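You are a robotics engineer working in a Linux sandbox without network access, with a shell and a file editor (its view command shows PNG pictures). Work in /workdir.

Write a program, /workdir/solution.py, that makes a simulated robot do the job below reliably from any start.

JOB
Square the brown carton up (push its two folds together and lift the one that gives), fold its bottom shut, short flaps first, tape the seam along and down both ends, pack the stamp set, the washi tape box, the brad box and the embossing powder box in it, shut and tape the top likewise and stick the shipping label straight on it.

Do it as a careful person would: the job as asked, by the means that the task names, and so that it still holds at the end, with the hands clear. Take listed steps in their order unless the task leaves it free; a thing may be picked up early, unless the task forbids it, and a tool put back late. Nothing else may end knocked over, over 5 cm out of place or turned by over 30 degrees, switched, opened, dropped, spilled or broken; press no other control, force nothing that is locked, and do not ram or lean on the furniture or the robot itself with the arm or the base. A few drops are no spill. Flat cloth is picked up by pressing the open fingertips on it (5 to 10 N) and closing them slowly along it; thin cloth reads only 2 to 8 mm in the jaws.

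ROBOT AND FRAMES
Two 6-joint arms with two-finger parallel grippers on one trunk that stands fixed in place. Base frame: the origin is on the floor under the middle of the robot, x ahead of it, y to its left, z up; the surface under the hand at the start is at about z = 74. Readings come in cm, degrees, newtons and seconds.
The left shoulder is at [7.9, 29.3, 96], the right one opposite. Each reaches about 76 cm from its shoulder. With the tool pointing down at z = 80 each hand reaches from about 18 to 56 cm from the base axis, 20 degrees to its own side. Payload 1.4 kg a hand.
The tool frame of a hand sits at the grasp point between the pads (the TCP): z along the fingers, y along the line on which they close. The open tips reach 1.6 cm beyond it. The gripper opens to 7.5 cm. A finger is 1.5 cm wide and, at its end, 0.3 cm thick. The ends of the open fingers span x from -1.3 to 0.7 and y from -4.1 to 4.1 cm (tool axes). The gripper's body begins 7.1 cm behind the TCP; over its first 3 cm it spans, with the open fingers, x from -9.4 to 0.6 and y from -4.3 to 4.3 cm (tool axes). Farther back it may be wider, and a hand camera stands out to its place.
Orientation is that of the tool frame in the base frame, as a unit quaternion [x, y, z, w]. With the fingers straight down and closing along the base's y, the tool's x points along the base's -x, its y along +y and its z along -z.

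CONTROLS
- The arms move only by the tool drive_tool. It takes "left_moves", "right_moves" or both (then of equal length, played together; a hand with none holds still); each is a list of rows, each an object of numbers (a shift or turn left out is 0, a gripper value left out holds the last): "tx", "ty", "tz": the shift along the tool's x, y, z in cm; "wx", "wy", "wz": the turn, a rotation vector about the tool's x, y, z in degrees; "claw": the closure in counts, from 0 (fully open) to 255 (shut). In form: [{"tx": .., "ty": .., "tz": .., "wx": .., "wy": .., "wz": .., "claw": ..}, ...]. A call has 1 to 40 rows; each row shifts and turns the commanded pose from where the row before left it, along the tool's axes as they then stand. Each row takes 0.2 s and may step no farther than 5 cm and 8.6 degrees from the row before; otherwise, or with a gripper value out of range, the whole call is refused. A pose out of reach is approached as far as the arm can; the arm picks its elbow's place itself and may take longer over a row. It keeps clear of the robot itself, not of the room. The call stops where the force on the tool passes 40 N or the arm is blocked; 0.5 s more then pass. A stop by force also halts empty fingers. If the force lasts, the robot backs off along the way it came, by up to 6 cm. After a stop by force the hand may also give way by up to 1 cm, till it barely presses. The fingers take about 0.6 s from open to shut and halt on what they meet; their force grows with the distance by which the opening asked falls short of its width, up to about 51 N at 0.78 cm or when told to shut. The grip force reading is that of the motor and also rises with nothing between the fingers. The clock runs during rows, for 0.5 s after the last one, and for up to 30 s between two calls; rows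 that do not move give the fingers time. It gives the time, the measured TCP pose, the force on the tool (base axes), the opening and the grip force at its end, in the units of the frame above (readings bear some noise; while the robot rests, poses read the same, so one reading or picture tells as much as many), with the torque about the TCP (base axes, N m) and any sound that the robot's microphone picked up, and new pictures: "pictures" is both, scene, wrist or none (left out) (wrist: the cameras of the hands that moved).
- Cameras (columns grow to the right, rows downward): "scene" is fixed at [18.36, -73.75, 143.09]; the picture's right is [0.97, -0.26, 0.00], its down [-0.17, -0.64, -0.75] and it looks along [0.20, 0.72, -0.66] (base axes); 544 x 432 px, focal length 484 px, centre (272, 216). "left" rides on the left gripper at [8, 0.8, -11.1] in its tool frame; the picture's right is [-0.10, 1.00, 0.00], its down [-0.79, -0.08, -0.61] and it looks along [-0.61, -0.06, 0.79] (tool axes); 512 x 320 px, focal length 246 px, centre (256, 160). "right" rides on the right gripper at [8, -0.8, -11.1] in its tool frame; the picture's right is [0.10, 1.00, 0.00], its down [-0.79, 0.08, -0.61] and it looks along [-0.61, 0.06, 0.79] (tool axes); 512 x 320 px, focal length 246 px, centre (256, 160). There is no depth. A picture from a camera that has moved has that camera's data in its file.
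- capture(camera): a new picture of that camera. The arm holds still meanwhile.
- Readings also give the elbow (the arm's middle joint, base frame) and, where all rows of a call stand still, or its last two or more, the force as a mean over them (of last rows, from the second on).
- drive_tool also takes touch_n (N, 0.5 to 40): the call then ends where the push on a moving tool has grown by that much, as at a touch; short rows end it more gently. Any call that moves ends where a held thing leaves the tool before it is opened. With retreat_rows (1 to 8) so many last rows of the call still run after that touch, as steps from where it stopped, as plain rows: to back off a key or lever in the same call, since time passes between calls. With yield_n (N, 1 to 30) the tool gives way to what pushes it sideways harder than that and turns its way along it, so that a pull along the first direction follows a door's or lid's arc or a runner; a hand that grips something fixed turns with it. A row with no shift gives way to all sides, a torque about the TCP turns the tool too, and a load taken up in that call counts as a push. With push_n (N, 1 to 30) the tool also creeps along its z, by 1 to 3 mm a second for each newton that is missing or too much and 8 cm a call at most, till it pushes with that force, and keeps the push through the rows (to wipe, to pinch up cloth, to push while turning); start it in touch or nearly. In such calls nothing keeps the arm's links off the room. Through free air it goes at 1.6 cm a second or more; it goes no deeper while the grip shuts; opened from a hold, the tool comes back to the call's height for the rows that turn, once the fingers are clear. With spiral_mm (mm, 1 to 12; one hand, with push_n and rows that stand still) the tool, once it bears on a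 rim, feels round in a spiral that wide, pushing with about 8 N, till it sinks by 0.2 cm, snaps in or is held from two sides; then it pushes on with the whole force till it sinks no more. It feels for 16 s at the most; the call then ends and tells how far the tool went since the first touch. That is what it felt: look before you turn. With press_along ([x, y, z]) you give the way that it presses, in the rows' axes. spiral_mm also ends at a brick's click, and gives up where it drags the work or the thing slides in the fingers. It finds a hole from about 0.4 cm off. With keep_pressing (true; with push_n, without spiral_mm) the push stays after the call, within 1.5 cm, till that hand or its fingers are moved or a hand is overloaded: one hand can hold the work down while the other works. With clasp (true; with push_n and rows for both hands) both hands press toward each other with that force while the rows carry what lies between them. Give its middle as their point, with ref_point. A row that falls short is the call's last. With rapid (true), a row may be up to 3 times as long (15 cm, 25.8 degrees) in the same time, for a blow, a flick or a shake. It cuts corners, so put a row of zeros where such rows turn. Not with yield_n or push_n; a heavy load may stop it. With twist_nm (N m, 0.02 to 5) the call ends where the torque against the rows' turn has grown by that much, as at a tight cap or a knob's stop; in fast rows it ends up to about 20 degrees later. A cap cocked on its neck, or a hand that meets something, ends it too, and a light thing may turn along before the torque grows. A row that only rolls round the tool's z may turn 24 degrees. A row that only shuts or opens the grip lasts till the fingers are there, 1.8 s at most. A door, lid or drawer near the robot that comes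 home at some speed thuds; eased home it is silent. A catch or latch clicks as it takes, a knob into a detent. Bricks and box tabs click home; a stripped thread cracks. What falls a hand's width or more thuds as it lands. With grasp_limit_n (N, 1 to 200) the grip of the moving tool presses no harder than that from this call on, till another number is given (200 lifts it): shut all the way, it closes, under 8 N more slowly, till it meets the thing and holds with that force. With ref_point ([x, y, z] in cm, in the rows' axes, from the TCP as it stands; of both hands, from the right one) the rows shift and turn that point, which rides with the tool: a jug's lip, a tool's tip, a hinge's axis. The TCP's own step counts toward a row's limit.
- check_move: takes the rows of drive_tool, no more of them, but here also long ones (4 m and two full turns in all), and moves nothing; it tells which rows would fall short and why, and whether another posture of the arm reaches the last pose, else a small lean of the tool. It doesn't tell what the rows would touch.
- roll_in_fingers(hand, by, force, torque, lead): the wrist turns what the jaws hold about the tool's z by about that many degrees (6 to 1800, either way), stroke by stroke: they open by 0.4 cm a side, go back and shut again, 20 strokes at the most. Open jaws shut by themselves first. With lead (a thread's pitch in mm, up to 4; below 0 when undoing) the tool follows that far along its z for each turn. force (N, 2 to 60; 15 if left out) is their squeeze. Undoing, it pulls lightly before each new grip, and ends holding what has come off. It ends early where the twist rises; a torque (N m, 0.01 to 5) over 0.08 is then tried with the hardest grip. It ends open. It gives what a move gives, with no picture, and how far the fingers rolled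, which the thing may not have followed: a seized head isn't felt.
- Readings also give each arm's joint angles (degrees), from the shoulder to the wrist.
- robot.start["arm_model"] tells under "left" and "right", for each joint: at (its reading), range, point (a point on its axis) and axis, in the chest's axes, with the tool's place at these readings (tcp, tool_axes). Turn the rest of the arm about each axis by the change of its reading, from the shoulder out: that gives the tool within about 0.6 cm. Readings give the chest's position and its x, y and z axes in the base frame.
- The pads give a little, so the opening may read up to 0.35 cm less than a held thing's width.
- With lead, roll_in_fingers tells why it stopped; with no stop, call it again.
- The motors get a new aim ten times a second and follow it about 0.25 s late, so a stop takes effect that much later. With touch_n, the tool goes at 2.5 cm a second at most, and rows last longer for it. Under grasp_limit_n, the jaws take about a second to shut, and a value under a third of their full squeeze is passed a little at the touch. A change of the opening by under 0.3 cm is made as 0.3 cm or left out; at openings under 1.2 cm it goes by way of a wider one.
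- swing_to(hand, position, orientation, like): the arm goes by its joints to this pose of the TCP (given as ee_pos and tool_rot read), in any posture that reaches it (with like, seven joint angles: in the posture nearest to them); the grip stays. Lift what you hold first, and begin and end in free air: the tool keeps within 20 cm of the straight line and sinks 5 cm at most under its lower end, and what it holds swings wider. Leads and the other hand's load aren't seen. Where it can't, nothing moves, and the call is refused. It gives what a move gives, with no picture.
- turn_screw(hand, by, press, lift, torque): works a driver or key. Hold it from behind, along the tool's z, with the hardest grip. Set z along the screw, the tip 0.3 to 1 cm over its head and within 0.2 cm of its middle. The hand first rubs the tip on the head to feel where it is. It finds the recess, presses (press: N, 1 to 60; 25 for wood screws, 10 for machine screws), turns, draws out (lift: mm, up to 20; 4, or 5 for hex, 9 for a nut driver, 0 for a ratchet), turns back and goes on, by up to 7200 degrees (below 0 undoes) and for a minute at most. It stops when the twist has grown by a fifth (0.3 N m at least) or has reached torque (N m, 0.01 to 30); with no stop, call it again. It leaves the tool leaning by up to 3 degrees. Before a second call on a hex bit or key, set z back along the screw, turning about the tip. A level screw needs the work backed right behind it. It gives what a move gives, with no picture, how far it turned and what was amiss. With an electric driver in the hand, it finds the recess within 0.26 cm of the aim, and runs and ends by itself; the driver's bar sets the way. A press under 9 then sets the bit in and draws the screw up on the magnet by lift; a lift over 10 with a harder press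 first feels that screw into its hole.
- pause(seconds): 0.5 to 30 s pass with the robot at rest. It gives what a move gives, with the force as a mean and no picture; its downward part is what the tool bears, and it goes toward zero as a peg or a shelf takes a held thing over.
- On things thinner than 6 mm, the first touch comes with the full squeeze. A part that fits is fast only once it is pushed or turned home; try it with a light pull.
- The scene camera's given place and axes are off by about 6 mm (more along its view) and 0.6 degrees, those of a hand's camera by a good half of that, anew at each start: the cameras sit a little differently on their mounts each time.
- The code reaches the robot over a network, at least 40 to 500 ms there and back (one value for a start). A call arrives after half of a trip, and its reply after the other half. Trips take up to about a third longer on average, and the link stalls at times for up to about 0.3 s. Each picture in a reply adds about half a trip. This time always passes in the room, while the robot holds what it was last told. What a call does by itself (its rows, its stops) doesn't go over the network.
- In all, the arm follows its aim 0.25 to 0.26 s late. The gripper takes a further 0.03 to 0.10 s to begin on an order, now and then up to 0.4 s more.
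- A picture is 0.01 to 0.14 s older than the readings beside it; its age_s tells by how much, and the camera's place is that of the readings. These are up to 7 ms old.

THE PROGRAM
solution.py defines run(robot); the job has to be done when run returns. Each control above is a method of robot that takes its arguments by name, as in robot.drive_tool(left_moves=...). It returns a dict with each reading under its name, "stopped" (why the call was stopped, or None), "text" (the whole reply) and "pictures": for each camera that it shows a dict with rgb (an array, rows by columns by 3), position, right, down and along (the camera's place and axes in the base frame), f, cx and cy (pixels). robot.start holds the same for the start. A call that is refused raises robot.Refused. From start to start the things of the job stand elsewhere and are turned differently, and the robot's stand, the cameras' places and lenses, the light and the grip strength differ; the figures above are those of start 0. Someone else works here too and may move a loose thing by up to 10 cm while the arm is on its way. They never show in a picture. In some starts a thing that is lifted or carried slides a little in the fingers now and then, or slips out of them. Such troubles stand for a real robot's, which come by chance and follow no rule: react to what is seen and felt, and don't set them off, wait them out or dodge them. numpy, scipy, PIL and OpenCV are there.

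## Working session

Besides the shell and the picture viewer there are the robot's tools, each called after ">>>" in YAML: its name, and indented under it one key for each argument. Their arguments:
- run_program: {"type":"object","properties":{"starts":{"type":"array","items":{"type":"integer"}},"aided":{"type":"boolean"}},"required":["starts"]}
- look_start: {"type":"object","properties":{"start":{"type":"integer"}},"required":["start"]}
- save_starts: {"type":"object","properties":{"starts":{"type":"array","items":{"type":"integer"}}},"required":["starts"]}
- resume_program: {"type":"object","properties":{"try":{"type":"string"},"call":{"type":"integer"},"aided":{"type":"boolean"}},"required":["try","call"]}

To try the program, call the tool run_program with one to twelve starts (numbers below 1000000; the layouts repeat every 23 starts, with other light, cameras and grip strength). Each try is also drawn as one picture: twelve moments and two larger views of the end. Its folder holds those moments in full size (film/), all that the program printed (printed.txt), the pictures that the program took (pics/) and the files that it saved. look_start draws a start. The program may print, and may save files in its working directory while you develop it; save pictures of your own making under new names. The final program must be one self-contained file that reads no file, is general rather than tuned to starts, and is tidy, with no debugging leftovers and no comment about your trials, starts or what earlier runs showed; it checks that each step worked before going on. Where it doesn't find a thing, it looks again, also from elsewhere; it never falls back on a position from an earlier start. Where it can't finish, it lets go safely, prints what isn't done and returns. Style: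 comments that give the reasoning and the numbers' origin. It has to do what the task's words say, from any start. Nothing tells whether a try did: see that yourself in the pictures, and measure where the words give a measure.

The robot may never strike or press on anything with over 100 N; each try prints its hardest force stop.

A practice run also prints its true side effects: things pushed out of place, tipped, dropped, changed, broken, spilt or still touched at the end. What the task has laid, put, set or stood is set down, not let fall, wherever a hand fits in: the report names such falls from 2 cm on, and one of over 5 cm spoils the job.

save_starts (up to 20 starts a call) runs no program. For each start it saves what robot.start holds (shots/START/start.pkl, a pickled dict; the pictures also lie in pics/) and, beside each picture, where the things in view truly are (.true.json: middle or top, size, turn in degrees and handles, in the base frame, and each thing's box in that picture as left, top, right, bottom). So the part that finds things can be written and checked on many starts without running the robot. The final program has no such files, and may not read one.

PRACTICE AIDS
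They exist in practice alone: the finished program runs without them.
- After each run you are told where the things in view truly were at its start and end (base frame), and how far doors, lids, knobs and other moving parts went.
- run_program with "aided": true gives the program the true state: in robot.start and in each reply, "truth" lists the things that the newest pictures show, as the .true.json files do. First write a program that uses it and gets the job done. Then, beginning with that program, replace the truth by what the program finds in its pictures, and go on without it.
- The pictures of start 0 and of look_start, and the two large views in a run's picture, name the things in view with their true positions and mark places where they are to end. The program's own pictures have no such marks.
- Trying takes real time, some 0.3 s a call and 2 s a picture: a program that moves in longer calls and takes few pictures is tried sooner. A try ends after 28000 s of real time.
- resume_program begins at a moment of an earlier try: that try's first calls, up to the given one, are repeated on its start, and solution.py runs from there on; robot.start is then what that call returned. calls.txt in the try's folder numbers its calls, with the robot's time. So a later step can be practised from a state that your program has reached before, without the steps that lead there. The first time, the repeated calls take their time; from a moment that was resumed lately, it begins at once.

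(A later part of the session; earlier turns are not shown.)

```bash
cd /workdir && ls && wc -l src/[a-z]_*.py && cat tools/build.py && cat exp/common.py && cat src/dev.py
```

```text
bak
exp
old
pics
runs
shots
solution.py
src
start0
tools
v
   163 src/a_kin.py
   373 src/b_arm.py
   135 src/c_things.py
   302 src/d_see.py
   419 src/e_bench.py
   505 src/f_carton.py
   357 src/g_tape.py
   376 src/h_pack.py
   101 src/i_job.py
  2731 total
# build.py exp/eN.py [run[:start] mark]
import sys,pickle,base64,glob,zlib,os
s=''.join(open(f).read() for f in sorted(glob.glob('src/[a-z]_*.py')))+open('src/dev.py').read()+open('exp/common.py').read()+open(sys.argv[1]).read()
if len(sys.argv)>2:
    r=sys.argv[2].split(':'); d=glob.glob(f'runs/{int(r[0]):03d}_start'+(r[1] if len(r)>1 else '*'))[0]
    m=pickle.load(open(d+'/marks.pkl','rb'))[sys.argv[3]]
    s=s.replace('RESUME = None','RESUME = %r'%base64.b64encode(m).decode())
    print('resume',d,pickle.loads(zlib.decompress(m))['n'])
open('solution.py','w').write(s)

def fmt(a):
    if isinstance(a,Carton): return 'C(%.1f,%.1f,%.1f s%.0f)'%(*a.p[:2],heading(a.R),a.shear)
    if isinstance(a,Thing): return a.name[:5]
    if isinstance(a,(float,np.floating)): return '%.2g'%a if abs(a)<1 else '%.1f'%a
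    if isinstance(a,np.ndarray): return '['+' '.join('%.1f'%x for x in a.ravel())+']'
    if isinstance(a,(tuple,list)): return '('+' '.join(map(fmt,a))+')'
    return str(a)
def truth_line(b):
    T=b.robot.truth
    if 'brown carton left wall' not in T or 'brown carton right wall' not in T: return ''
    l,r=[V(*T['brown carton %s wall'%s]['centre']) for s in SIDES]; y=(l-r)*np.sign((l-r)[1]); m=(l+r)/2
    A=lambda n:'%.0f'%T['brown carton '+n]['now'] if 'brown carton '+n in T else '?'
    return 'true(%.1f,%.1f,%.1f,%.1f) s%s'%(*m,np.degrees(np.arctan2(-y[0],y[1])),A('right wall'))+''.join(' %s:'%e[0]+'/'.join(A('%s %s flap'%(w,e)) for w in ('left','right','front','back')) for e in ('bottom','top'))
class Dev(Job):
    def recover(s):
        if MARKS[s.done]=='end': return Job.recover(s)
        s.fails=getattr(s,'fails',0)+1; builtins.print('recover in',MARKS[s.done],'#',s.robot.n)
        if s.fails>FAILS: raise RuntimeError('too many failures')
        Job.recover(s)
    def note(s,tag,*a):
        extra=''
        if tag in ('lift','up','over','carried','shorts','flat') and FILM: snap(s,'scene','left')
        if tag in QUIET: return
        if tag in ('roll','press') and ROLLS: snap(s,*ROLLS); extra=truth_line(s)
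        if tag=='pair' and PAIR: snap(s,'scene'); extra=truth_line(s)
        if tag in ('watch','shear','lift','up','over','carried','shorts','flat'): extra=truth_line(s)
        if tag=='gun':
            t=s.robot.truth.get('red tape gun'); T=s.robot.truth
            if t and 'brown carton left wall' in T and 'brown carton right wall' in T:
                G=s.right.pose()[1]@s.hold.T; hx=unit(V(*t['centre'])-V(*t['handles'][0])); rl=V(*t['centre'])+G@ROLLER+14.15*(hx@G[:,2])*G[:,2]
                l,r=[V(*T['brown carton %s wall'%k]['centre']) for k in SIDES]; y=unit((l-r)*np.sign((l-r)[1])); c=s.carton
                extra='lateral error %.2f'%((rl-(l+r)/2)@np.cross(y,Z)-(s.right.point()-c.p)@c.R[:,0])
        if tag=='flaps': extra=truth_line(s)
        if tag in ('peeled','hanging','laid'): snap(s,'scene','left','right')
        print('#%d'%s.robot.n,tag,*map(fmt,a),extra)
MARKS='seen staged square up shut1 taped1 flip over spread stamp washi brad embos closed shut2 taped2 restored labelled end'.split()
TIMES=6; FAILS=7; FILM=False; PAIR=False; ROLLS=(); QUIET=('pair',)
def begin(spy):
    b=Dev(spy); b.done=0; return b
def steps(b,last=None,first=None):
    if first: b.done=MARKS.index(first)
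    for name,(_,step) in list(zip(MARKS,b.steps()))[b.done:]:
        t=time.time(); c=time.process_time(); b.retry(step,TIMES); b.done+=1; print('   real %.0f s cpu %.0f'%(time.time()-t,time.process_time()-c),end=' '); b.robot.mark(name,b)
        if name==last: break

# ------------------------------------------------------------------ dev only
import pickle, base64, zlib, traceback, time
np.set_printoptions(precision=2, suppress=True, linewidth=200)
RESUME = None
import builtins
LOG = open('log.txt', 'w', buffering=1)
def print(*a, **k): builtins.print(*a, file=LOG, **k)
CAL = None

def enc(o, memo):
    if isinstance(o, Spy): return ('__spy__',)
    if isinstance(o, functools.partial): return ('__partial__', enc(o.func, memo), enc(o.args, memo))
    if type(o).__name__ == 'method': return ('__method__', enc(o.__self__, memo), o.__name__)
    if isinstance(o, (list, tuple)) and not hasattr(o, '_fields'): return type(o)(enc(x, memo) for x in o)
    if isinstance(o, dict): return ('__dict__', [(enc(k, memo), enc(v, memo)) for k, v in o.items()])
    if type(o).__name__ in globals() and globals()[type(o).__name__] is type(o) and hasattr(o, '__dict__'):
        if id(o) in memo: return ('__ref__', id(o))
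        memo[id(o)] = 1
        return ('__obj__', id(o), type(o).__name__, enc({k: v for k, v in o.__dict__.items() if not k.startswith('_')}, memo))
    return o

def dec(o, memo, spy):
    if isinstance(o, tuple) and len(o) and isinstance(o[0], str):
        if o[0] == '__spy__': return spy
        if o[0] == '__partial__': return functools.partial(dec(o[1], memo, spy), *dec(o[2], memo, spy))
        if o[0] == '__method__': return getattr(dec(o[1], memo, spy), o[2])
        if o[0] == '__dict__': return {dec(k, memo, spy): dec(v, memo, spy) for k, v in o[1]}
        if o[0] == '__ref__': return memo[o[1]]
        if o[0] == '__obj__':
            memo[o[1]] = x = object.__new__(globals()[o[2]]); x.__dict__.update(dec(o[3], memo, spy), **(dict(_blobs={}, _ridges={}) if o[2] == 'View' else {})); return x
    if isinstance(o, (list, tuple)): return type(o)(dec(x, memo, spy) for x in o)
    if isinstance(o, dict): return {k: dec(v, memo, spy) for k, v in o.items()}
    return o

class Spy:
    def __init__(s, robot):
        s.r = robot; s.start = robot.start; s.Refused = robot.Refused; s.n = 0; s.truth = {}; s.marks = {}; s.log = []; s.last = {}
        s.take(robot.start, 'start')
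    def take(s, r, tag):
        if 'left_ee_pos' in r: s.last = {k: v for k, v in r.items() if k not in ('pictures', 'truth', 'text')}
        for t in r.get('truth') or []: s.truth[t['name']] = t
        if r.get('pictures'):
            pics = {k: dict(v, rgb=cv2.imencode('.png', v['rgb'])[1]) for k, v in r['pictures'].items()}
            s.log.append(dict(n=s.n, tag=tag, pictures=pics, truth=r.get('truth'), last=s.last))
        if r.get('stopped') or 'short' in r.get('text', '') or 'sound' in r.get('text', '') or 'heard' in r.get('text', ''):
            print('   >>#%d' % s.n, [l[:230] for l in r['text'].split('\n') if not l.startswith(('left_', 'right_', 'chest', 'time_s', 'right joints', 'left joints', 'pictures', 'stops so'))])
        return r
    def __getattr__(s, name):
        f = getattr(s.r, name)
        def call(**k):
            r = f(**k); s.n += 1
            return s.take(r, k.get('camera', name))
        return call
    def mark(s, name, state):
        s.marks[name] = zlib.compress(pickle.dumps(dict(n=s.n, truth=s.truth, last=s.last, state=enc(state, {}))))
        print('MARK', name, s.n, 't', s.last.get('time_s'))
    def resume(s):
        d = pickle.loads(zlib.decompress(base64.b64decode(RESUME))); s.n, s.truth, s.last = d['n'], d['truth'], d['last']
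        return dec(d['state'], {}, s)
    def save(s):
        pickle.dump(s.marks, open('marks.pkl', 'wb')); pickle.dump(s.log, open('log.pkl', 'wb'))

def tell(b, *arms, tag=''):
    for a in arms or b.arms:
        print('#%d' % b.robot.n, tag, a.side[0], 'aim', np.round(a.aim.p, 1), 'err', a.point() - a.aim.p, np.round(rotvec(a.pose()[1] @ a.aim.R.T), 1), 'push', np.round(a.push(), 1), 'w', a.width, 'q', np.round(a.q).astype(int))

def snap(b, *cams):
    for c in cams: b.robot.capture(camera=c)

def angles(b, *cams):
    snap(b, *cams); T = b.robot.truth
    print('#%d   ang' % b.robot.n, ' '.join(f"{''.join(w[0] for w in n.split()[2:])}={t['now']:.0f}" for n, t in sorted(T.items()) if 'now' in t and not n.endswith(('back wall', 'left wall'))), [v for k, v in T.get('brown carton', {}).items() if k in ('centre', 'yaw', 'tilt')])

def run(robot):
    spy = Spy(robot); b = None
    try:
        b = spy.resume() if RESUME else begin(spy)
        main(b)
    except Exception:
        print(traceback.format_exc()[-700:]); builtins.print('FAILED', b.done, traceback.format_exc()[-90:])
        for c in ('scene', 'left', 'right'): robot.capture(camera=c)
    finally:
        pass
        spy.save()
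```

```bash
cd /workdir && cat src/i_job.py && grep -n "def bend_shorts" -A75 src/f_carton.py
```

```text
# --------------------------------------------------------------------- the job


class Job(PackWork):
    def rate_flaps(self, carton):
        if carton.flaps[0, ::2].max() >= 30:
            return self.plan_longs(carton)[1]
        rating = self.rate_deep(carton)
        for plan in [self.plan_shorts] * int(carton.flaps[0, 1::2].min() < 35) + [self.plan_longs]:
            rating = min(rating, plan(carton)[1]) if rating > 0 else rating
        return rating

    def measure_flaps(self):
        """The angles of the upper flaps: the long ones, and the short ones unless those hide them."""
        views, flaps = self.know_carton(), self.carton.flaps[0]
        for k in (0, 2, 1, 3):
            if k % 2 == 0 or flaps[::2].max() < 30:
                flaps[k] = flap_angle(self.carton, views, k)
        self.note("flaps", flaps)
        return flaps[::2], flaps[1::2]

    def shut(self, deepest):
        """Fold the upper end's flaps, the short ones first. Unless these rest at 83 degrees, the long ones jam on them."""
        if self.measure_flaps()[0].min() > 40:
            return
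        self.bring(self.rate_flaps, (15, 25, 5), V(41, -14))
        longs, shorts = self.measure_flaps()
        if longs.max() < 30:
            if shorts.min() < 35:
                self.fold_pair(self.plan_shorts(self.carton))
                if self.measure_flaps()[1].min() < 30:
                    raise Trouble("a short flap has not been folded")
            self.bend_shorts(deepest, 20)
            if self.measure_flaps()[1].min() < 72:
                raise Trouble("a short flap springs back too far")
        self.fold_pair(self.plan_longs(self.carton))
        if self.measure_flaps()[0].min() < 30:
            raise Trouble("a long flap has not been folded")

    def turn_over(self):
        """Name the other end the one in hand; upend() then brings it up."""
        self.carton.R = self.carton.R @ Ry(180)
        self.carton.flaps = self.carton.flaps[::-1, [2, 1, 0, 3]]

    def open_wide(self):
        self.bring(lambda carton: min(self.rate_packing(carton), self.plan_shorts(carton, 40)[1]), (15, 5, 25), V(40, -20))
        self.spread_shorts()
        if self.measure_flaps()[1].max() > -12:
            raise Trouble("the short flaps do not stay spread")

    def retry(self, step, times=6):
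        """Run a step, which begins by seeing how things stand, again if it goes wrong."""
        last = None
        for attempt in range(times):
            try:
                if last:
                    self.recover()
                if isinstance(last, NoRoom):
                    self.make_room()
                return step()
            except Exception as trouble:
                if attempt == times - 1:
                    raise
                print("Trying again:", trouble)
                last = trouble

    def steps(self):
        # At the top the short flaps cannot be bent as deep: the boxes lie under them.
        return [("find the things", self.survey),
                ("lay the tape gun ready", self.stage_gun),
                ("square the carton", self.square_up),
                ("stand it bottom up", self.upend),
                ("fold the bottom shut", functools.partial(self.shut, 155)),
                ("tape the bottom", self.tape),
                ("take the top in hand", self.turn_over),
                ("stand it top up", self.upend),
                ("spread the top flaps", self.open_wide),
                *[("pack the " + name, functools.partial(self.pack, self.things[name])) for name in GOODS],
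                ("slide the boxes together", self.close_up),
                ("fold the top shut", functools.partial(self.shut, 142)),
                ("tape the top", self.tape),
                ("put the tape gun back", self.restore_gun),
                ("stick the label on", self.stick_label),
                ("draw the hands back", self.recover)]


def run(robot):
    job = Job(robot)
    steps = job.steps()
    for k, (_, step) in enumerate(steps):
        try:
            job.retry(step)
        except Exception as error:  # whatever it was, nothing may be left hanging in a hand
            print("Giving up:", error)
            print("Not done:", "; ".join(name for name, _ in steps[k:-1]))
            with contextlib.suppress(Trouble, robot.Refused):
                job.retry(job.recover, 3)
            return
    print("The carton is packed, taped and labelled.")
478:    def bend_shorts(self, most, dwell):
479-        """A crease keeps about 0.6 of its greatest bend, so the short flaps are pushed far down inside."""
480-        carton = self.carton
481-
482-        def aim(arm, *key):
483-            return self.deep_aim(arm, carton, *key)
484-
485-        lever = 5.4
486-        deepest = (lever * sin(most) - 0.5 * cos(most), lever * cos(most) + 0.5 * sin(most) - 0.4, -4 * cos(most), 4 * sin(most))
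487-        self.begin(aim, (3, 9), (4, 4.5), [carton.folded(1, 60, 60)])
488-        self.move(self.both(aim, (4.5, 2.5, 0, 1), (4.5, 0.5, 0, 2), (4, -1.5, 0, 3), deepest), step=1)
489-        self.note("shorts", *[carton.R.T @ (arm.point() - arm.aim.p) for arm in self.arms])
490-        self.move(self.both(aim, (4, 0.5), (4, -1.5, 0, 2), deepest), step=1)
491-        self.pause(dwell)
492-        self.move(self.both(aim, (3.5, -1), (4, 4), (3, 9)), step=1.5)
493-        carton.flaps[0, 1::2], carton.shear = 88, 90
494-
495-    def spread_shorts(self):
496-        """The hand with its camera is longer than the carton, so the short flaps have to lean out."""
497-        carton, ways = self.carton, self.plan_shorts(self.carton, 40)[0]
498-
499-        def aim(arm, angle, lever, force=0, gap=0):
500-            return self.flap_aim(arm, carton, ways[arm], angle, lever, -force, -1 - gap)
501-
502-        self.begin(aim, (0, 11, 0, 2), (0, 8.5, 0, 2), [carton.folded(1, 0, 0)])
503-        self.move(self.both(aim, (0, 5.5, 0, 2), (0, 5.5), *[(-angle, 5.5, 3) for angle in (10, 30, 50, 65)]), step=1)
504-        self.move(self.both(aim, (-35, 5.5), (-10, 8), (0, 11)), step=1.5)
505-        carton.flaps[0, 1::2] = -26
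```

```bash
cd /workdir && awk '/MARK embos/,/MARK shut2/' runs/129_start33/log.txt | cut -c1-260; for s in 24 25 28 30 34 37 39 41 42 45; do echo == $s; awk '/MARK closed/,/MARK shut2/' runs/129_start$s/log.txt | grep -E "shorts|flaps" | cut -c1-200; done
```

```text
   real 128 s cpu 17 MARK embos 610 t 1218.1
#614 check C(41.8,-13.9,-2.6 s90) 0.39 1.0 
#615 end washi 6.5 583 
#619 down [-0.2 -0.1 -0.4] 
#620 shoved [0.2 0.7 -0.0] 
#622 end washi 4.5 539 
#627 down [-0.4 -0.1 -0.3] 
#628 shoved [0.1 0.7 -0.0] 
#630 end washi 4.5 536 
#635 down [-0.3 -0.1 -0.3] 
#636 shoved [-0.0 0.9 0.1] 
#641 check C(41.7,-14.1,-2.1 s90) 0.41 1.0 
#642 end embos 5.0 526 
   real 36 s cpu 5 MARK closed 642 t 1263.8
#647 watch C(41.7,-14.2,-1.9 s90) 0.39 [0.0 -27.0 0.0 -27.0] true(41.6,-13.8,79.0,-1.7) s91 b:90/90/90/90 t:-25/-26/-1/0
#647 flaps [-3.0 -27.0 0.0 -27.0] true(41.6,-13.8,79.0,-1.7) s91 b:90/90/90/90 t:-25/-26/-1/0
#647 bring -33.4 C(40.0,-14.0,15.0 s90) 3.7 
#652 check C(41.4,-14.0,-1.7 s90) 0.28 1.0 
#655 clamp 20.7 ((38 15) (38 15)) [0.0 0.0 0.1] [-0.5 0.0 -0.6] 
#656 carried true(39.9,-13.6,79.8,15.7) s91 b:90/90/90/90 t:-20/-20/-1/0
#657 carried true(39.9,-13.6,79.0,16.5) s91 b:90/90/90/90 t:-20/-19/-1/0
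#664 watch C(40.0,-13.9,16.2 s90) 0.3 [-3.0 -27.0 0.0 -27.0] true(39.9,-13.6,79.0,16.5) s91 b:90/90/90/90 t:-22/-19/-1/0
#664 flaps [-3.0 -24.0 0.0 -21.0] true(39.9,-13.6,79.0,16.5) s91 b:90/90/90/90 t:-22/-19/-1/0
#664 ways ([-39.9 -9.6 -3.5] [29.9 -9.8 2.6]) -2.8 3.7 
#669 check C(39.7,-13.9,16.7 s90) 0.31 1.0 
#673 pair right -15.6 4.7 C(40.0,-13.9,16.2 s90) [-0.3 0.3 -0.3] 
#674 pair right -2.2 5.1 C(40.0,-13.9,16.2 s90) [-0.3 0.2 -0.5] 
#675 pair right 12.0 5.0 C(40.0,-13.9,16.2 s90) [-0.3 0.1 -0.5] 
#676 pair right 24.2 5.0 C(40.0,-13.9,16.2 s90) [-0.2 -0.1 -0.4] 
#677 pair right 35.0 4.9 C(40.0,-13.9,16.2 s90) [-0.1 -0.2 -0.3] 
#679 pair left -19.0 5.3 C(40.0,-13.9,16.2 s90) [0.1 -0.0 0.2] 
#680 pair left -10.5 5.1 C(40.0,-13.8,16.2 s90) [0.0 0.3 -0.3] 
#681 pair left -3.6 5.0 C(40.0,-13.8,16.2 s90) [0.1 0.4 -0.3] 
#682 pair left 3.0 4.9 C(40.0,-13.8,16.2 s90) [0.1 0.4 -0.3] 
#683 pair left 10.6 5.1 C(40.0,-13.8,16.2 s90) [-0.0 0.4 -0.2] 
#684 pair left 16.5 4.8 C(40.0,-13.8,16.2 s90) [-0.0 0.6 -0.3] 
#685 pair left 21.7 4.7 C(40.0,-13.9,16.2 s90) [-0.1 0.7 -0.4] 
#686 pair left 26.8 4.6 C(40.0,-13.9,16.2 s90) [-0.1 0.9 -0.5] 
#687 pair left 33.1 4.6 C(40.0,-13.9,16.2 s90) [-0.1 1.0 -0.6] 
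#688 pair left 40.8 4.5 C(40.0,-13.9,16.2 s90) [-0.1 1.0 -0.8] 
#689 pair left 49.3 4.4 C(40.0,-13.8,16.2 s90) [-0.1 1.3 -0.8] 
#690 pair left 60.6 4.3 C(40.0,-13.9,16.2 s90) [-0.1 1.4 -0.9] 
#692 pair right 35.2 4.5 C(40.0,-13.9,16.2 s90) [-0.0 -0.6 -0.4] 
#693 pair right 42.7 4.5 C(40.0,-13.9,16.2 s90) [0.0 -0.6 -0.2] 
#694 pair right 48.4 4.6 C(40.0,-13.9,16.2 s90) [-0.0 -0.7 -0.1] 
#695 pair right 54.8 4.6 C(40.0,-13.9,16.2 s90) [0.1 -0.8 -0.0] 
#696 pair right 64.7 4.6 C(40.0,-13.9,16.2 s90) [-0.0 -0.5 -0.1] 
#697 pair right 68.5 4.6 C(40.0,-13.9,16.2 s90) [0.0 -0.6 0.4] 
#699 pair left 60.6 4.6 C(40.0,-13.9,16.2 s90) [-0.2 0.6 -0.1] 
#700 pair left 67.9 4.5 C(40.0,-13.9,16.2 s90) [-0.2 0.3 0.2] 
#701 pair left 77.0 4.4 C(40.0,-13.9,16.2 s90) [-0.3 0.2 0.1] 
#705 flat true(39.7,-13.0,79.0,15.9) s91 b:90/90/90/90 t:99/96/-1/0
#705 pair left 97.9 4.5 C(40.0,-13.9,16.2 s90) [-0.3 0.6 -0.7] 
#705 pair right 93.6 4.8 C(40.0,-13.9,16.2 s90) [0.1 -0.3 -0.4] 
#705 pair left 97.9 4.5 C(40.0,-13.9,16.2 s90) [-0.3 0.6 -0.7] 
#705 pair right 93.6 4.8 C(40.0,-13.9,16.2 s90) [0.1 -0.3 -0.4] 
#712 watch C(39.8,-13.1,16.2 s90) 0.35 [-3.0 54.0 0.0 54.0] true(39.7,-13.0,79.0,15.9) s91 b:90/90/90/90 t:54/52/-1/0
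#712 flaps [-3.0 54.0 0.0 51.0] true(39.7,-13.0,79.0,15.9) s91 b:90/90/90/90 t:54/52/-1/0
#716 check C(39.8,-13.5,16.9 s90) 0.37 0.97 
#719 shorts [0.1 -0.6 1.0] [-0.1 -0.7 0.1] true(39.7,-13.0,79.0,15.9) s91 b:90/90/90/90 t:132/142/-1/0
#727 watch C(39.8,-13.4,16.5 s90) 0.35 [-3.0 88.0 0.0 88.0] true(39.7,-13.0,79.0,15.9) s91 b:90/90/90/90 t:80/86/-1/0
#727 flaps [-3.0 78.0 0.0 84.0] true(39.7,-13.0,79.0,15.9) s91 b:90/90/90/90 t:80/86/-1/0
#727 ways ([-40.0 0.0 0.0] [19.6 -41.8 80.4]) 0 2.7 
#732 check C(39.7,-13.5,17.2 s90) 0.49 1.0 
#736 pair right 1.9 5.5 C(39.8,-13.4,16.5 s90) [-0.2 -0.1 -0.5] 
#737 pair right 8.0 5.5 C(39.7,-13.5,16.5 s90) [-0.8 -0.1 -0.7] 
#738 pair right 8.9 5.5 C(39.7,-13.5,16.5 s90) [-1.4 -0.1 -0.7] 
#739 pair right 9.9 5.5 C(39.6,-13.5,16.5 s90) [-1.4 -0.1 -0.6] 
#740 pair right 9.8 5.5 C(39.6,-13.5,16.5 s90) [-1.4 -0.2 -0.6] 
#741 pair right 10.2 5.4 C(39.6,-13.5,16.5 s90) [-1.4 -0.1 -0.7] 
#742 pair right 10.1 5.4 C(39.6,-13.5,16.5 s90) [-1.4 -0.1 -0.6] 
#743 pair right 10.4 5.4 C(39.6,-13.5,16.5 s90) [-1.4 -0.2 -0.6] 
#744 pair right 10.6 5.4 C(39.6,-13.5,16.5 s90) [-1.4 -0.1 -0.7] 
#745 pair right 11.3 5.4 C(39.6,-13.5,16.5 s90) [-1.4 -0.2 -0.7] 
Trying again: the flaps jam
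#755 watch C(39.3,-13.0,18.5 s90) 0.4 [-3.0 78.0 0.0 84.0] true(39.5,-12.8,79.0,18.6) s91 b:90/90/90/90 t:80/86/1/3
#755 flaps [0.0 78.0 3.0 81.0] true(39.5,-12.8,79.0,18.6) s91 b:90/90/90/90 t:80/86/1/3
#755 flaps [0.0 78.0 3.0 81.0] true(39.5,-12.8,79.0,18.6) s91 b:90/90/90/90 t:80/86/1/3
#759 check C(39.5,-13.5,19.5 s90) 0.38 1.1 
#762 shorts [0.3 -0.6 0.9] [-0.3 -0.9 0.2] true(39.5,-12.8,79.0,18.6) s91 b:90/90/90/90 t:132/142/1/3
#770 watch C(39.9,-13.1,18.8 s90) 0.33 [0.0 88.0 3.0 88.0] true(39.5,-12.8,79.0,18.6) s91 b:90/90/90/90 t:80/86/1/3
#770 flaps [0.0 84.0 3.0 87.0] true(39.5,-12.8,79.0,18.6) s91 b:90/90/90/90 t:80/86/1/3
#770 ways ([-40.0 0.0 0.0] [19.6 -41.8 80.4]) 0 3.8 
#774 check C(39.4,-12.7,18.4 s90) 0.5 1.0 
#779 pair right 5.4 5.3 C(39.9,-13.1,18.8 s90) [-0.4 -0.0 -0.6] 
#780 pair right 9.0 5.4 C(39.8,-13.2,18.8 s90) [-1.1 0.0 -0.7] 
#781 pair right 9.5 5.4 C(39.8,-13.2,18.8 s90) [-1.3 -0.0 -0.7] 
#782 pair right 10.5 5.3 C(39.7,-13.2,18.8 s90) [-1.5 0.1 -0.7] 
#783 pair right 11.7 5.4 C(39.6,-13.2,18.8 s90) [-1.4 -0.0 -0.7] 
#784 pair right 11.9 5.4 C(39.7,-13.2,18.8 s90) [-1.4 -0.0 -0.6] 
#785 pair right 12.3 5.3 C(39.7,-13.2,18.8 s90) [-1.4 -0.0 -0.7] 
#786 pair right 12.3 5.3 C(39.7,-13.2,18.8 s90) [-1.5 -0.1 -0.7] 
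#787 pair right 12.6 5.3 C(39.7,-13.2,18.8 s90) [-1.4 0.0 -0.7] 
Trying again: the flaps jam
#797 watch C(40.0,-12.9,20.2 s90) 0.41 [0.0 84.0 3.0 87.0] true(39.5,-12.6,79.0,20.4) s91 b:90/90/90/90 t:80/86/1/5
#797 flaps [3.0 84.0 3.0 87.0] true(39.5,-12.6,79.0,20.4) s91 b:90/90/90/90 t:80/86/1/5
#797 flaps [3.0 84.0 3.0 87.0] true(39.5,-12.6,79.0,20.4) s91 b:90/90/90/90 t:80/86/1/5
#801 check C(40.1,-12.9,20.9 s90) 0.41 0.99 
#804 shorts [0.2 -0.5 0.8] [-0.3 -0.8 0.4] true(39.5,-12.6,79.0,20.4) s91 b:90/90/90/90 t:132/142/-1/5
#812 watch C(39.5,-13.0,18.9 s90) 0.29 [3.0 88.0 3.0 88.0] true(39.5,-12.6,79.0,20.4) s91 b:90/90/90/90 t:90/86/-2/5
#812 flaps [-6.0 93.0 6.0 87.0] true(39.5,-12.6,79.0,20.4) s91 b:90/90/90/90 t:90/86/-2/5
#812 ways ([-40.0 0.0 0.0] [19.6 -41.8 80.4]) 0 3.8 
#817 check C(39.6,-13.5,21.2 s90) 0.44 1.1 
#820 pair right 12.4 5.4 C(39.5,-13.0,18.9 s90) [-0.3 -0.0 -0.4] 
#821 pair right 19.6 5.4 C(39.5,-13.0,18.9 s90) [-0.7 0.0 -0.5] 
#822 pair right 25.7 5.4 C(39.5,-13.0,18.9 s90) [-1.0 -0.0 -0.6] 
#823 pair right 32.5 5.3 C(39.5,-13.0,18.9 s90) [-0.9 0.1 -0.5] 
#824 pair right 41.9 5.2 C(39.6,-13.0,18.9 s90) [-0.8 -0.0 -0.5] 
#826 pair left 1.0 5.1 C(39.6,-13.0,18.9 s90) [-0.4 0.2 -0.8] 
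#827 pair left 10.2 5.3 C(39.6,-13.0,18.9 s90) [0.5 0.3 -1.1] 
#828 pair left 12.4 5.3 C(39.6,-13.0,18.9 s90) [1.3 0.2 -0.7] 
#829 pair left 16.9 5.4 C(39.6,-13.0,18.9 s90) [1.0 0.2 -0.7] 
#830 pair left 26.1 5.3 C(39.6,-13.0,18.9 s90) [0.7 0.1 -0.8] 
#831 pair left 37.8 5.1 C(39.6,-13.0,18.9 s90) [0.7 0.2 -0.9] 
#832 pair left 51.2 5.1 C(39.6,-13.0,18.9 s90) [0.7 0.2 -0.8] 
#833 pair left 66.3 5.0 C(39.6,-13.0,18.9 s90) [0.7 0.2 -0.7] 
#835 pair right 42.5 5.1 C(39.6,-13.0,18.9 s90) [-0.8 0.0 -0.4] 
#836 pair right 54.6 5.3 C(39.3,-13.1,18.9 s90) [-0.7 -0.0 -0.4] 
#837 pair right 66.6 5.1 C(39.5,-13.0,18.9 s90) [-0.5 -0.0 -0.3] 
#839 pair left 64.7 4.7 C(39.5,-13.0,18.9 s90) [1.4 -0.2 -0.1] 
#840 pair left 73.3 4.6 C(39.5,-13.0,18.9 s90) [1.3 -0.3 -0.1] 
#844 flat true(39.5,-12.6,79.0,20.4) s91 b:90/90/90/90 t:90/86/90/90
#844 pair left 89.8 4.5 C(39.5,-13.0,18.9 s90) [0.6 -0.1 -0.1] 
#844 pair right 90.0 4.0 C(39.5,-13.0,18.9 s90) [-1.1 0.1 -0.1] 
#844 pair left 89.8 4.5 C(39.5,-13.0,18.9 s90) [0.6 -0.1 -0.1] 
#844 pair right 90.0 4.0 C(39.5,-13.0,18.9 s90) [-1.1 0.1 -0.1] 
#851 watch C(39.5,-12.9,20.6 s90) 0.33 [54.0 93.0 54.0 87.0] true(39.5,-12.6,79.0,20.4) s91 b:90/90/90/90 t:90/87/53/53
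#851 flaps [51.0 93.0 57.0 87.0] true(39.5,-12.6,79.0,20.4) s91 b:90/90/90/90 t:90/87/53/53
   real 504 s cpu 103 MARK shut2 851 t 1735.3
== 24
#646 flaps [0.0 -27.0 0.0 -24.0] true(39.0,-24.1,79.0,12.7) s88 b:90/90/90/90 t:-26/-22/-1/1
#646 flaps [0.0 -27.0 0.0 -24.0] true(39.0,-24.1,79.0,12.7) s88 b:90/90/90/90 t:-26/-22/-1/1
#697 flaps [-3.0 51.0 0.0 51.0] true(39.0,-23.8,79.0,12.2) s88 b:90/90/90/90 t:55/50/-1/0
#706 shorts [0.3 1.2 -0.8] [-0.0 -0.4 0.3] true(39.0,-23.8,79.0,12.2) s88 b:90/90/90/90 t:158/142/-2/0
#714 flaps [-3.0 99.0 0.0 87.0] true(38.6,-23.6,79.0,14.2) s88 b:90/90/90/90 t:97/86/-2/0
#767 flaps [48.0 99.0 48.0 87.0] true(38.8,-23.3,79.0,15.9) s88 b:90/90/90/90 t:96/88/48/51
== 25
#621 flaps [-3.0 -27.0 0.0 -27.0] true(32.1,-26.6,79.0,13.9) s88 b:90/90/90/90 t:-24/-27/-1/-0
#621 flaps [-3.0 -27.0 0.0 -27.0] true(32.1,-26.6,79.0,13.9) s88 b:90/90/90/90 t:-24/-27/-1/-0
#675 flaps [-3.0 51.0 0.0 51.0] true(32.0,-26.3,79.0,13.0) s88 b:90/90/90/90 t:53/48/-1/-0
#682 shorts [0.3 0.6 0.2] [-0.1 -0.6 0.3] true(32.0,-26.3,79.0,13.0) s88 b:90/90/90/90 t:148/142/-1/-0
#690 flaps [-3.0 90.0 0.0 87.0] true(31.8,-26.2,79.0,14.0) s88 b:90/90/90/90 t:94/86/-1/-0
#735 flaps [54.0 90.0 51.0 87.0] true(32.1,-25.9,79.0,14.0) s88 b:90/90/90/90 t:94/88/53/53
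== 28
#742 flaps [0.0 -24.0 -3.0 -30.0] true(38.8,-29.8,79.0,11.9) s87 b:90/90/90/90 t:-24/-27/-1/-0
#761 flaps [0.0 -21.0 -3.0 -24.0] true(39.4,-13.8,79.0,12.5) s87 b:90/90/90/90 t:-20/-25/-1/-0
#809 flaps [0.0 54.0 -3.0 48.0] true(39.2,-13.4,79.0,12.2) s87 b:90/90/90/90 t:52/49/-1/-0
#816 shorts [0.1 0.8 -0.3] [-0.3 -0.7 0.1] true(39.3,-13.4,79.0,12.5) s87 b:90/90/90/90 t:154/139/-5/-0
#824 flaps [0.0 96.0 -3.0 87.0] true(39.2,-13.2,79.0,13.9) s87 b:90/90/90/90 t:95/86/-2/-0
#865 flaps [54.0 96.0 54.0 87.0] true(39.5,-13.1,79.0,13.9) s88 b:90/90/90/90 t:95/89/53/53
== 30
#698 flaps [0.0 -24.0 0.0 -24.0] true(39.1,-23.8,79.0,15.9) s89 b:90/90/90/90 t:-24/-24/-1/-0
#698 flaps [0.0 -24.0 0.0 -24.0] true(39.1,-23.8,79.0,15.9) s89 b:90/90/90/90 t:-24/-24/-1/-0
#750 flaps [0.0 54.0 0.0 51.0] true(38.9,-23.2,79.0,15.1) s89 b:90/90/90/90 t:52/49/-1/-0
#759 shorts [-0.4 1.1 -0.5] [-0.1 -0.4 -0.0] true(38.9,-23.2,79.0,15.1) s89 b:90/90/90/90 t:158/139/-1/-0
#767 flaps [0.0 99.0 0.0 87.0] true(38.4,-22.9,79.0,16.6) s89 b:90/90/90/90 t:97/86/-1/-0
#813 flaps [54.0 99.0 54.0 87.0] true(38.3,-22.6,79.0,18.3) s89 b:90/90/90/90 t:97/88/53/53
== 34
#577 flaps [-3.0 -27.0 0.0 -24.0] true(39.2,-26.9,79.0,14.5) s88 b:90/90/90/90 t:-27/-22/-1/-0
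#577 flaps [-3.0 -27.0 0.0 -24.0] true(39.2,-26.9,79.0,14.5) s88 b:90/90/90/90 t:-27/-22/-1/-0
#628 flaps [0.0 51.0 0.0 42.0] true(39.0,-26.5,79.0,13.6) s88 b:90/90/90/90 t:50/45/-1/-0
#637 shorts [0.2 0.7 -0.3] [-0.1 -0.3 0.1] true(39.0,-26.5,79.0,13.6) s88 b:90/90/90/90 t:154/136/-1/-0
#645 flaps [0.0 96.0 0.0 87.0] true(38.5,-26.2,79.0,15.7) s88 b:90/90/90/90 t:95/86/-1/-0
#688 flaps [51.0 96.0 54.0 87.0] true(38.5,-26.0,79.0,16.8) s88 b:90/90/90/90 t:95/88/53/52
== 37
#624 flaps [0.0 -24.0 0.0 -27.0] true(38.8,-28.2,79.0,13.1) s88 b:90/90/90/90 t:-24/-26/-1/0
#643 flaps [0.0 -24.0 0.0 -24.0] true(39.4,-13.7,79.0,12.7) s88 b:90/90/90/90 t:-22/-23/-1/0
#690 flaps [0.0 54.0 0.0 51.0] true(39.3,-13.2,79.0,11.9) s88 b:90/90/90/90 t:53/50/-1/0
#698 shorts [-0.1 0.9 -0.3] [0.1 -0.6 0.1] true(39.3,-13.2,79.0,11.9) s88 b:90/90/90/90 t:150/142/-1/0
#706 flaps [0.0 96.0 0.0 87.0] true(39.3,-13.3,79.0,11.9) s88 b:90/90/90/90 t:94/86/-1/0
#748 flaps [54.0 96.0 54.0 87.0] true(39.5,-13.2,79.0,12.5) s88 b:90/90/90/90 t:94/88/53/53
== 39
#744 flaps [0.0 -27.0 0.0 -24.0] true(40.5,-24.5,79.0,13.9) s89 b:90/90/90/90 t:-25/-24/-1/-1
#744 flaps [0.0 -27.0 0.0 -24.0] true(40.5,-24.5,79.0,13.9) s89 b:90/90/90/90 t:-25/-24/-1/-1
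#794 flaps [0.0 51.0 0.0 51.0] true(40.5,-24.1,79.0,12.7) s89 b:90/90/90/90 t:52/47/-1/-1
#801 shorts [0.1 0.8 0.0] [-0.3 -0.6 0.5] true(40.5,-24.1,79.0,12.7) s89 b:90/90/90/90 t:140/142/-1/-1
#809 flaps [-3.0 96.0 0.0 90.0] true(40.2,-23.9,79.0,13.9) s89 b:90/90/90/90 t:89/86/-1/-1
#851 flaps [54.0 96.0 54.0 90.0] true(40.4,-23.8,79.0,14.7) s89 b:90/90/90/90 t:89/88/53/53
== 41
#563 flaps [0.0 -27.0 0.0 -27.0] true(35.3,-25.6,79.0,14.5) s87 b:90/90/90/90 t:-26/-25/-1/1
#563 flaps [0.0 -27.0 0.0 -27.0] true(35.3,-25.6,79.0,14.5) s87 b:90/90/90/90 t:-26/-25/-1/1
#614 flaps [0.0 54.0 0.0 48.0] true(35.2,-25.0,79.0,14.0) s87 b:90/90/90/90 t:51/48/-1/0
#623 shorts [0.1 0.7 -0.1] [-0.0 -0.4 0.2] true(35.2,-25.0,79.0,14.0) s87 b:90/90/90/90 t:154/137/-3/0
#631 flaps [-3.0 99.0 0.0 87.0] true(34.9,-24.8,79.0,15.4) s87 b:90/90/90/90 t:96/86/-2/0
#672 flaps [54.0 99.0 54.0 87.0] true(35.3,-24.4,79.0,14.5) s88 b:90/90/90/90 t:96/88/53/52
== 42
#615 flaps [0.0 -24.0 0.0 -27.0] true(39.7,-26.5,79.0,14.4) s87 b:90/90/90/90 t:-24/-26/-1/0
#634 flaps [0.0 -21.0 0.0 -21.0] true(40.1,-14.1,79.0,12.8) s87 b:90/90/90/90 t:-21/-19/-1/0
#684 flaps [0.0 45.0 0.0 54.0] true(40.1,-13.9,79.0,12.5) s87 b:90/90/90/90 t:52/51/-1/0
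#691 shorts [0.2 0.8 -0.2] [-0.3 -0.6 0.2] true(40.1,-13.9,79.0,12.5) s87 b:90/90/90/90 t:152/142/-2/0
#699 flaps [-3.0 93.0 0.0 90.0] true(40.0,-13.9,79.0,13.4) s87 b:90/90/90/90 t:94/89/-2/0
#744 flaps [54.0 93.0 51.0 90.0] true(40.2,-13.8,79.0,12.7) s87 b:90/90/90/90 t:94/89/53/53
== 45
#834 flaps [-3.0 -24.0 0.0 -21.0] true(41.3,-16.6,79.0,3.4) s88 b:90/90/90/90 t:-23/-20/-0/-0
#853 flaps [-3.0 -18.0 0.0 -18.0] true(42.0,-13.9,79.0,14.2) s88 b:90/90/90/90 t:-18/-20/-0/-0
#900 flaps [-3.0 54.0 0.0 51.0] true(41.9,-13.7,79.0,14.2) s88 b:90/90/90/90 t:55/50/-0/-0
#909 shorts [-0.2 1.0 -0.7] [0.4 0.0 0.4] true(41.9,-13.7,79.0,14.2) s88 b:90/90/90/90 t:155/136/-1/-0
#917 flaps [-3.0 99.0 0.0 87.0] true(41.8,-13.6,79.0,14.2) s88 b:90/90/90/90 t:95/86/-1/-0
#956 flaps [54.0 99.0 57.0 87.0] true(41.8,-13.5,79.0,15.7) s88 b:90/90/90/90 t:95/88/53/53
```

```bash
cd /workdir && sed -n 385,478p src/f_carton.py && grep -n "def close_up" -A45 src/h_pack.py && grep -n "^SLOTS" -B6 -A8 src/h_pack.py
```

```text
                             for out, along, roll in turns[arm]] for arm in self.arms}
            return self.plan_pair(carton, options, ((0, 6.2, 0, 5), (0, 6, 5), (45, 5.3, 6), (90, 4.8, 7)))

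        return best(map(plan, (0, 3, 5.5)), lambda plan: plan[1], 2.2)[0]

    def fold_pair(self, plan):
        """Fold two opposite flaps by turns: one push alone slides the carton, and of two equal ones only one gives.

        So one fingertip pushes near its flap's edge, while the other bears against its own near the crease.
        """
        carton, (ways, rating) = self.carton, plan
        short = ways[self.left][0]
        if rating < -0.5:
            raise Trouble("the flaps are out of reach")
        self.note("ways", [rotvec(way[2]) for way in ways.values()], ways[self.left][1], rating)
        # A short crease gives at about 12 N cm, a long one at 25; a tip with force to spare would run off the edge.
        high, low, force, full = (5.1, 3, 2.3, 3.5) if short else (5.9, 3.3, 5, 5)
        across, rests = carton.R[:, int(short)], dict(zip(self.arms, np.minimum(carton.flaps[0, short::2], 40)))

        def aim(arm, *key):
            return self.flap_aim(arm, carton, ways[arm], *key)

        def rested(arm, lever, gap):
            return aim(arm, rests[arm], lever, 0, gap)

        def loaded(arm, share):
            """Where the flap stands once it bears so much of the load that it was last bent with."""
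            return rests[arm] + 4 + share * max(0, rests[arm] * (1 / KEPT - 1))

        def reached(arm):
            """The flap's angle by the fingertip on it, and how far that is from the crease."""
            p = arm.point() - aim(arm, 0, 0, 0, -0.5).p
            if math.hypot(p @ across, p[2]) > FLAP + 0.1:
                raise Trouble("a fingertip slid off its flap")
            self.note("pair", arm.side, math.degrees(math.atan2(-arm.sign * p @ across, p[2])) + 5, math.hypot(p @ across, p[2]), carton, carton.R.T @ (arm.point() - arm.aim.p))
            return math.degrees(math.atan2(-arm.sign * p @ across, p[2])) + 5, math.hypot(p @ across, p[2])

        self.begin(rested, (high, 5), (high, 1.5), [carton.folded(int(short), *pair) for pair in itertools.product((15, 50), repeat=2)])
        for arm, goal in ((self.right, 34), (self.left, 52), (self.right, 66), (self.left, 68)):
            stop, push, angle = self.other(arm), force, loaded(arm, 1)
            held = loaded(stop, 0.67)
            post = aim(stop, held, low, 1)

            def brace(angle, push):
                return post.moved(O, post.push * np.clip(push * cos(angle) / cos(held), 1.5, 1.4 * full))

            self.move({arm: [rested(arm, high, 0.5), rested(arm, high, 0), aim(arm, angle, high, 0.7 * push)],
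                       stop: [rested(stop, low, 0.5), rested(stop, low, 0), brace(angle, 0.7 * push)]}, step=0.8)
            origin, (angle, lever), higher = carton.p - stop.point() @ across * across, reached(arm), 0
            while angle < goal:
                # Led along its stiff length, a finger slides down the flap and loses its lever; so it is sent higher.
                higher = np.clip(higher + 0.7 * (high - angle / 120 - lever), 0, FLAP - 0.7 - high)
                self.move({arm: aim(arm, min(92, angle + 12), high - angle / 120 + higher, push), stop: brace(angle + 6, push)}, step=0.7)
                carton.p = origin + stop.point() @ across * across  # if it slides, the bracing tip goes with it
                before, (angle, lever) = angle, reached(arm)
                push += 0.7 * (angle < before + 5)
                if push > 2 * full:
                    raise Trouble("the flaps jam")
            rests[arm] = KEPT * angle
            self.move({arm: rested(arm, high - 0.4, 0.5), stop: rested(stop, low, 0.5)}, step=0.8)
        # From here on the pushes point down enough for the table to hold the carton.
        self.move(self.both(rested, (5.1, 0.5)), step=0.8)
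        self.move(self.both(aim, (60, 5.1, 0.5 * full), (75, 5.1, full)), step=0.7)
        for push in full * V(1.3, 1.6, 2):
            self.move(self.both(aim, (90, 5.1, push)), step=0.7)
            self.note("flat")
            if min(reached(arm)[0] for arm in self.arms) > 84:
                break
        if min(reached(arm)[0] for arm in self.arms) < 72:
            raise Trouble("the flaps do not lie down")
        self.pause(1 if short else 8)
        self.move(self.both(aim, (90, 4.8, 3), (70, 5, 2), (45, 5, 0, 1), (25, 6.2, 0, 4)), step=1)
        carton.flaps[0, short::2] = 54

    @staticmethod
    def deep_aim(arm, carton, inward, up, out=0.0, down=0.0):
        """A fingertip so far in from a short wall and above the rim, with room to go down inside.

        The left hand, which has far to reach, leans over the wall with the straight edge of its fingers.
        The right one stands upright across the carton; only high up can it lean, and there it must.
        """
        G, high = carton.R, np.clip((up + 1) / 6, 0, 1.5)
        if arm.sign > 0:
            x, R = -1.2, Rx(-np.clip(45 + 5 * up, 24, 45)) @ Rz(-90)
        else:
            x, R = -2.8, Ry(-22 * high) @ Rx(2 + 10 * high)
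        return Aim(carton.p + G @ V(x, arm.sign * (LENGTH / 2 - inward), HEIGHT / 2 + up), G @ R @ DOWN,
                   V(0.2, 0, 1.6), G @ V(0, arm.sign * out, -down))

    def rate_deep(self, carton):
        return min(self.rate(arm, [self.deep_aim(arm, carton, *key) for key in ((3, 9), (4, 4), (4, 0.5), (2.4, -4.5))],
                             self.obstacles(self.carton)) for arm in self.arms)

    def bend_shorts(self, most, dwell):
246:    def close_up(self):
247-        """Shove the tall boxes up to the low ones, so that the left short flap can pass them."""
248-        self.know_carton()
249-        arm, carton, goods = self.right, self.carton, [self.things[name] for name in GOODS]
250-        for tall, low in ((goods[1], goods[2]), (goods[3], goods[0])):
251-            above = self.slot_aims(carton, tall)[0].moved(-2 * carton.R[:, 1])
252-            home = GOODS[tall.name][0] + GOODS[low.name][0] - LENGTH / 2
253-            self.go({arm: above}, {arm: 0})
254-            self.check_carton()
255-            for beyond in (0.7, 1.1, 1.5):
256-                top = self.top_inside(tall, self.look(arm)[0])
257-                end = np.quantile(top[:, 1], 0.97) + 0.2 if len(top) > 30 else 6.4
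258-                self.note("end", tall, end, len(top))
259-                if end < home + 0.6:
260-                    break
261-
262-                def aim(*key):
263-                    return self.shove_aim(carton, tall, *key)
264-
265-                start = min(end + beyond, 7.7)
266-                self.move({arm: [aim(start - 1, 9), aim(start, 2)]}, step=1.5)
267-                self.settle(arm)
268-                self.move({arm: aim(start)}, step=0.6)
269-                self.note("down", carton.R.T @ (arm.point() - arm.aim.p))
270-                self.move({arm: aim(home - 0.3)}, step=0.5)
271-                self.note("shoved", carton.R.T @ (arm.point() - arm.aim.p))
272-                self.move({arm: [aim(home + 1), aim(home + 1.5, 9), above]}, step=1.5)
273-        self.watched = []
274-
275-    # ------------------------------------------------------------------ labelling
276-
277-    @staticmethod
278-    def label_aim(p, R, x, z, pitch):
279-        """The fingers one above the other, pointing along the label."""
280-        return Aim(p + R @ V(x, 0, z), R @ Ry(-pitch) @ Rz(-90) @ DOWN, O)
281-
282-    def laying_aims(self, carton):
283-        """The label hangs from the fingers, so its far end lands first and the hand backs away as it sinks."""
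284-        top, R = carton.p + (HEIGHT / 2 + CARD) * Z, carton.R @ Rz(-90)
285-        return [self.label_aim(top, R, x, z, 55) for x, z in ((-2.5, 13), (-2.5, 9), (-3, 7), (-4, 5), (-5, 3), (-5.5, 1.6))]
286-
287-    @staticmethod
288-    def dab_aim(carton, x, y, up=0.0, force=0.0):
289-        return Aim(carton.p + carton.R @ V(x, y, HEIGHT / 2 + CARD + up), carton.R @ Ry(-28) @ Rx(10) @ DOWN, TIP, -force * Z)
290-
291-    def rate_labelling(self, carton):
2-
3-# --------------------------------------------------------------------- packing
4-
5-# For each box: its place in the carton with the hand's lean to the robot, and the grip (pitch, and how far off its
6-# middle). These leave the most room between the hand, the walls and the boxes before it, and keep the wrist's motor
7-# off the far long flap. The low boxes go under one short flap and the other end stays empty, so both can bend deep.
8:SLOTS = dict(zip(GOODS, (((3.2, -5.6, 18), (10, 2)), ((-2.6, 2.8, -8), (-6, -2)),
9-                         ((-2.4, -6.3, 0), (12, 1.6)), ((3.3, 2.8, 15), (-3, -2.1)))))
10-SQUEEZE = 30  # N on a box: enough to straighten it in the jaws, while the full 51 N or more can crack it
11-DROOP = 10  # degrees by which the label hangs below the fingers' line
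12-
13-
14-class PackWork(TapeWork):
15-    def __init__(self, robot):
16-        super().__init__(robot)
```

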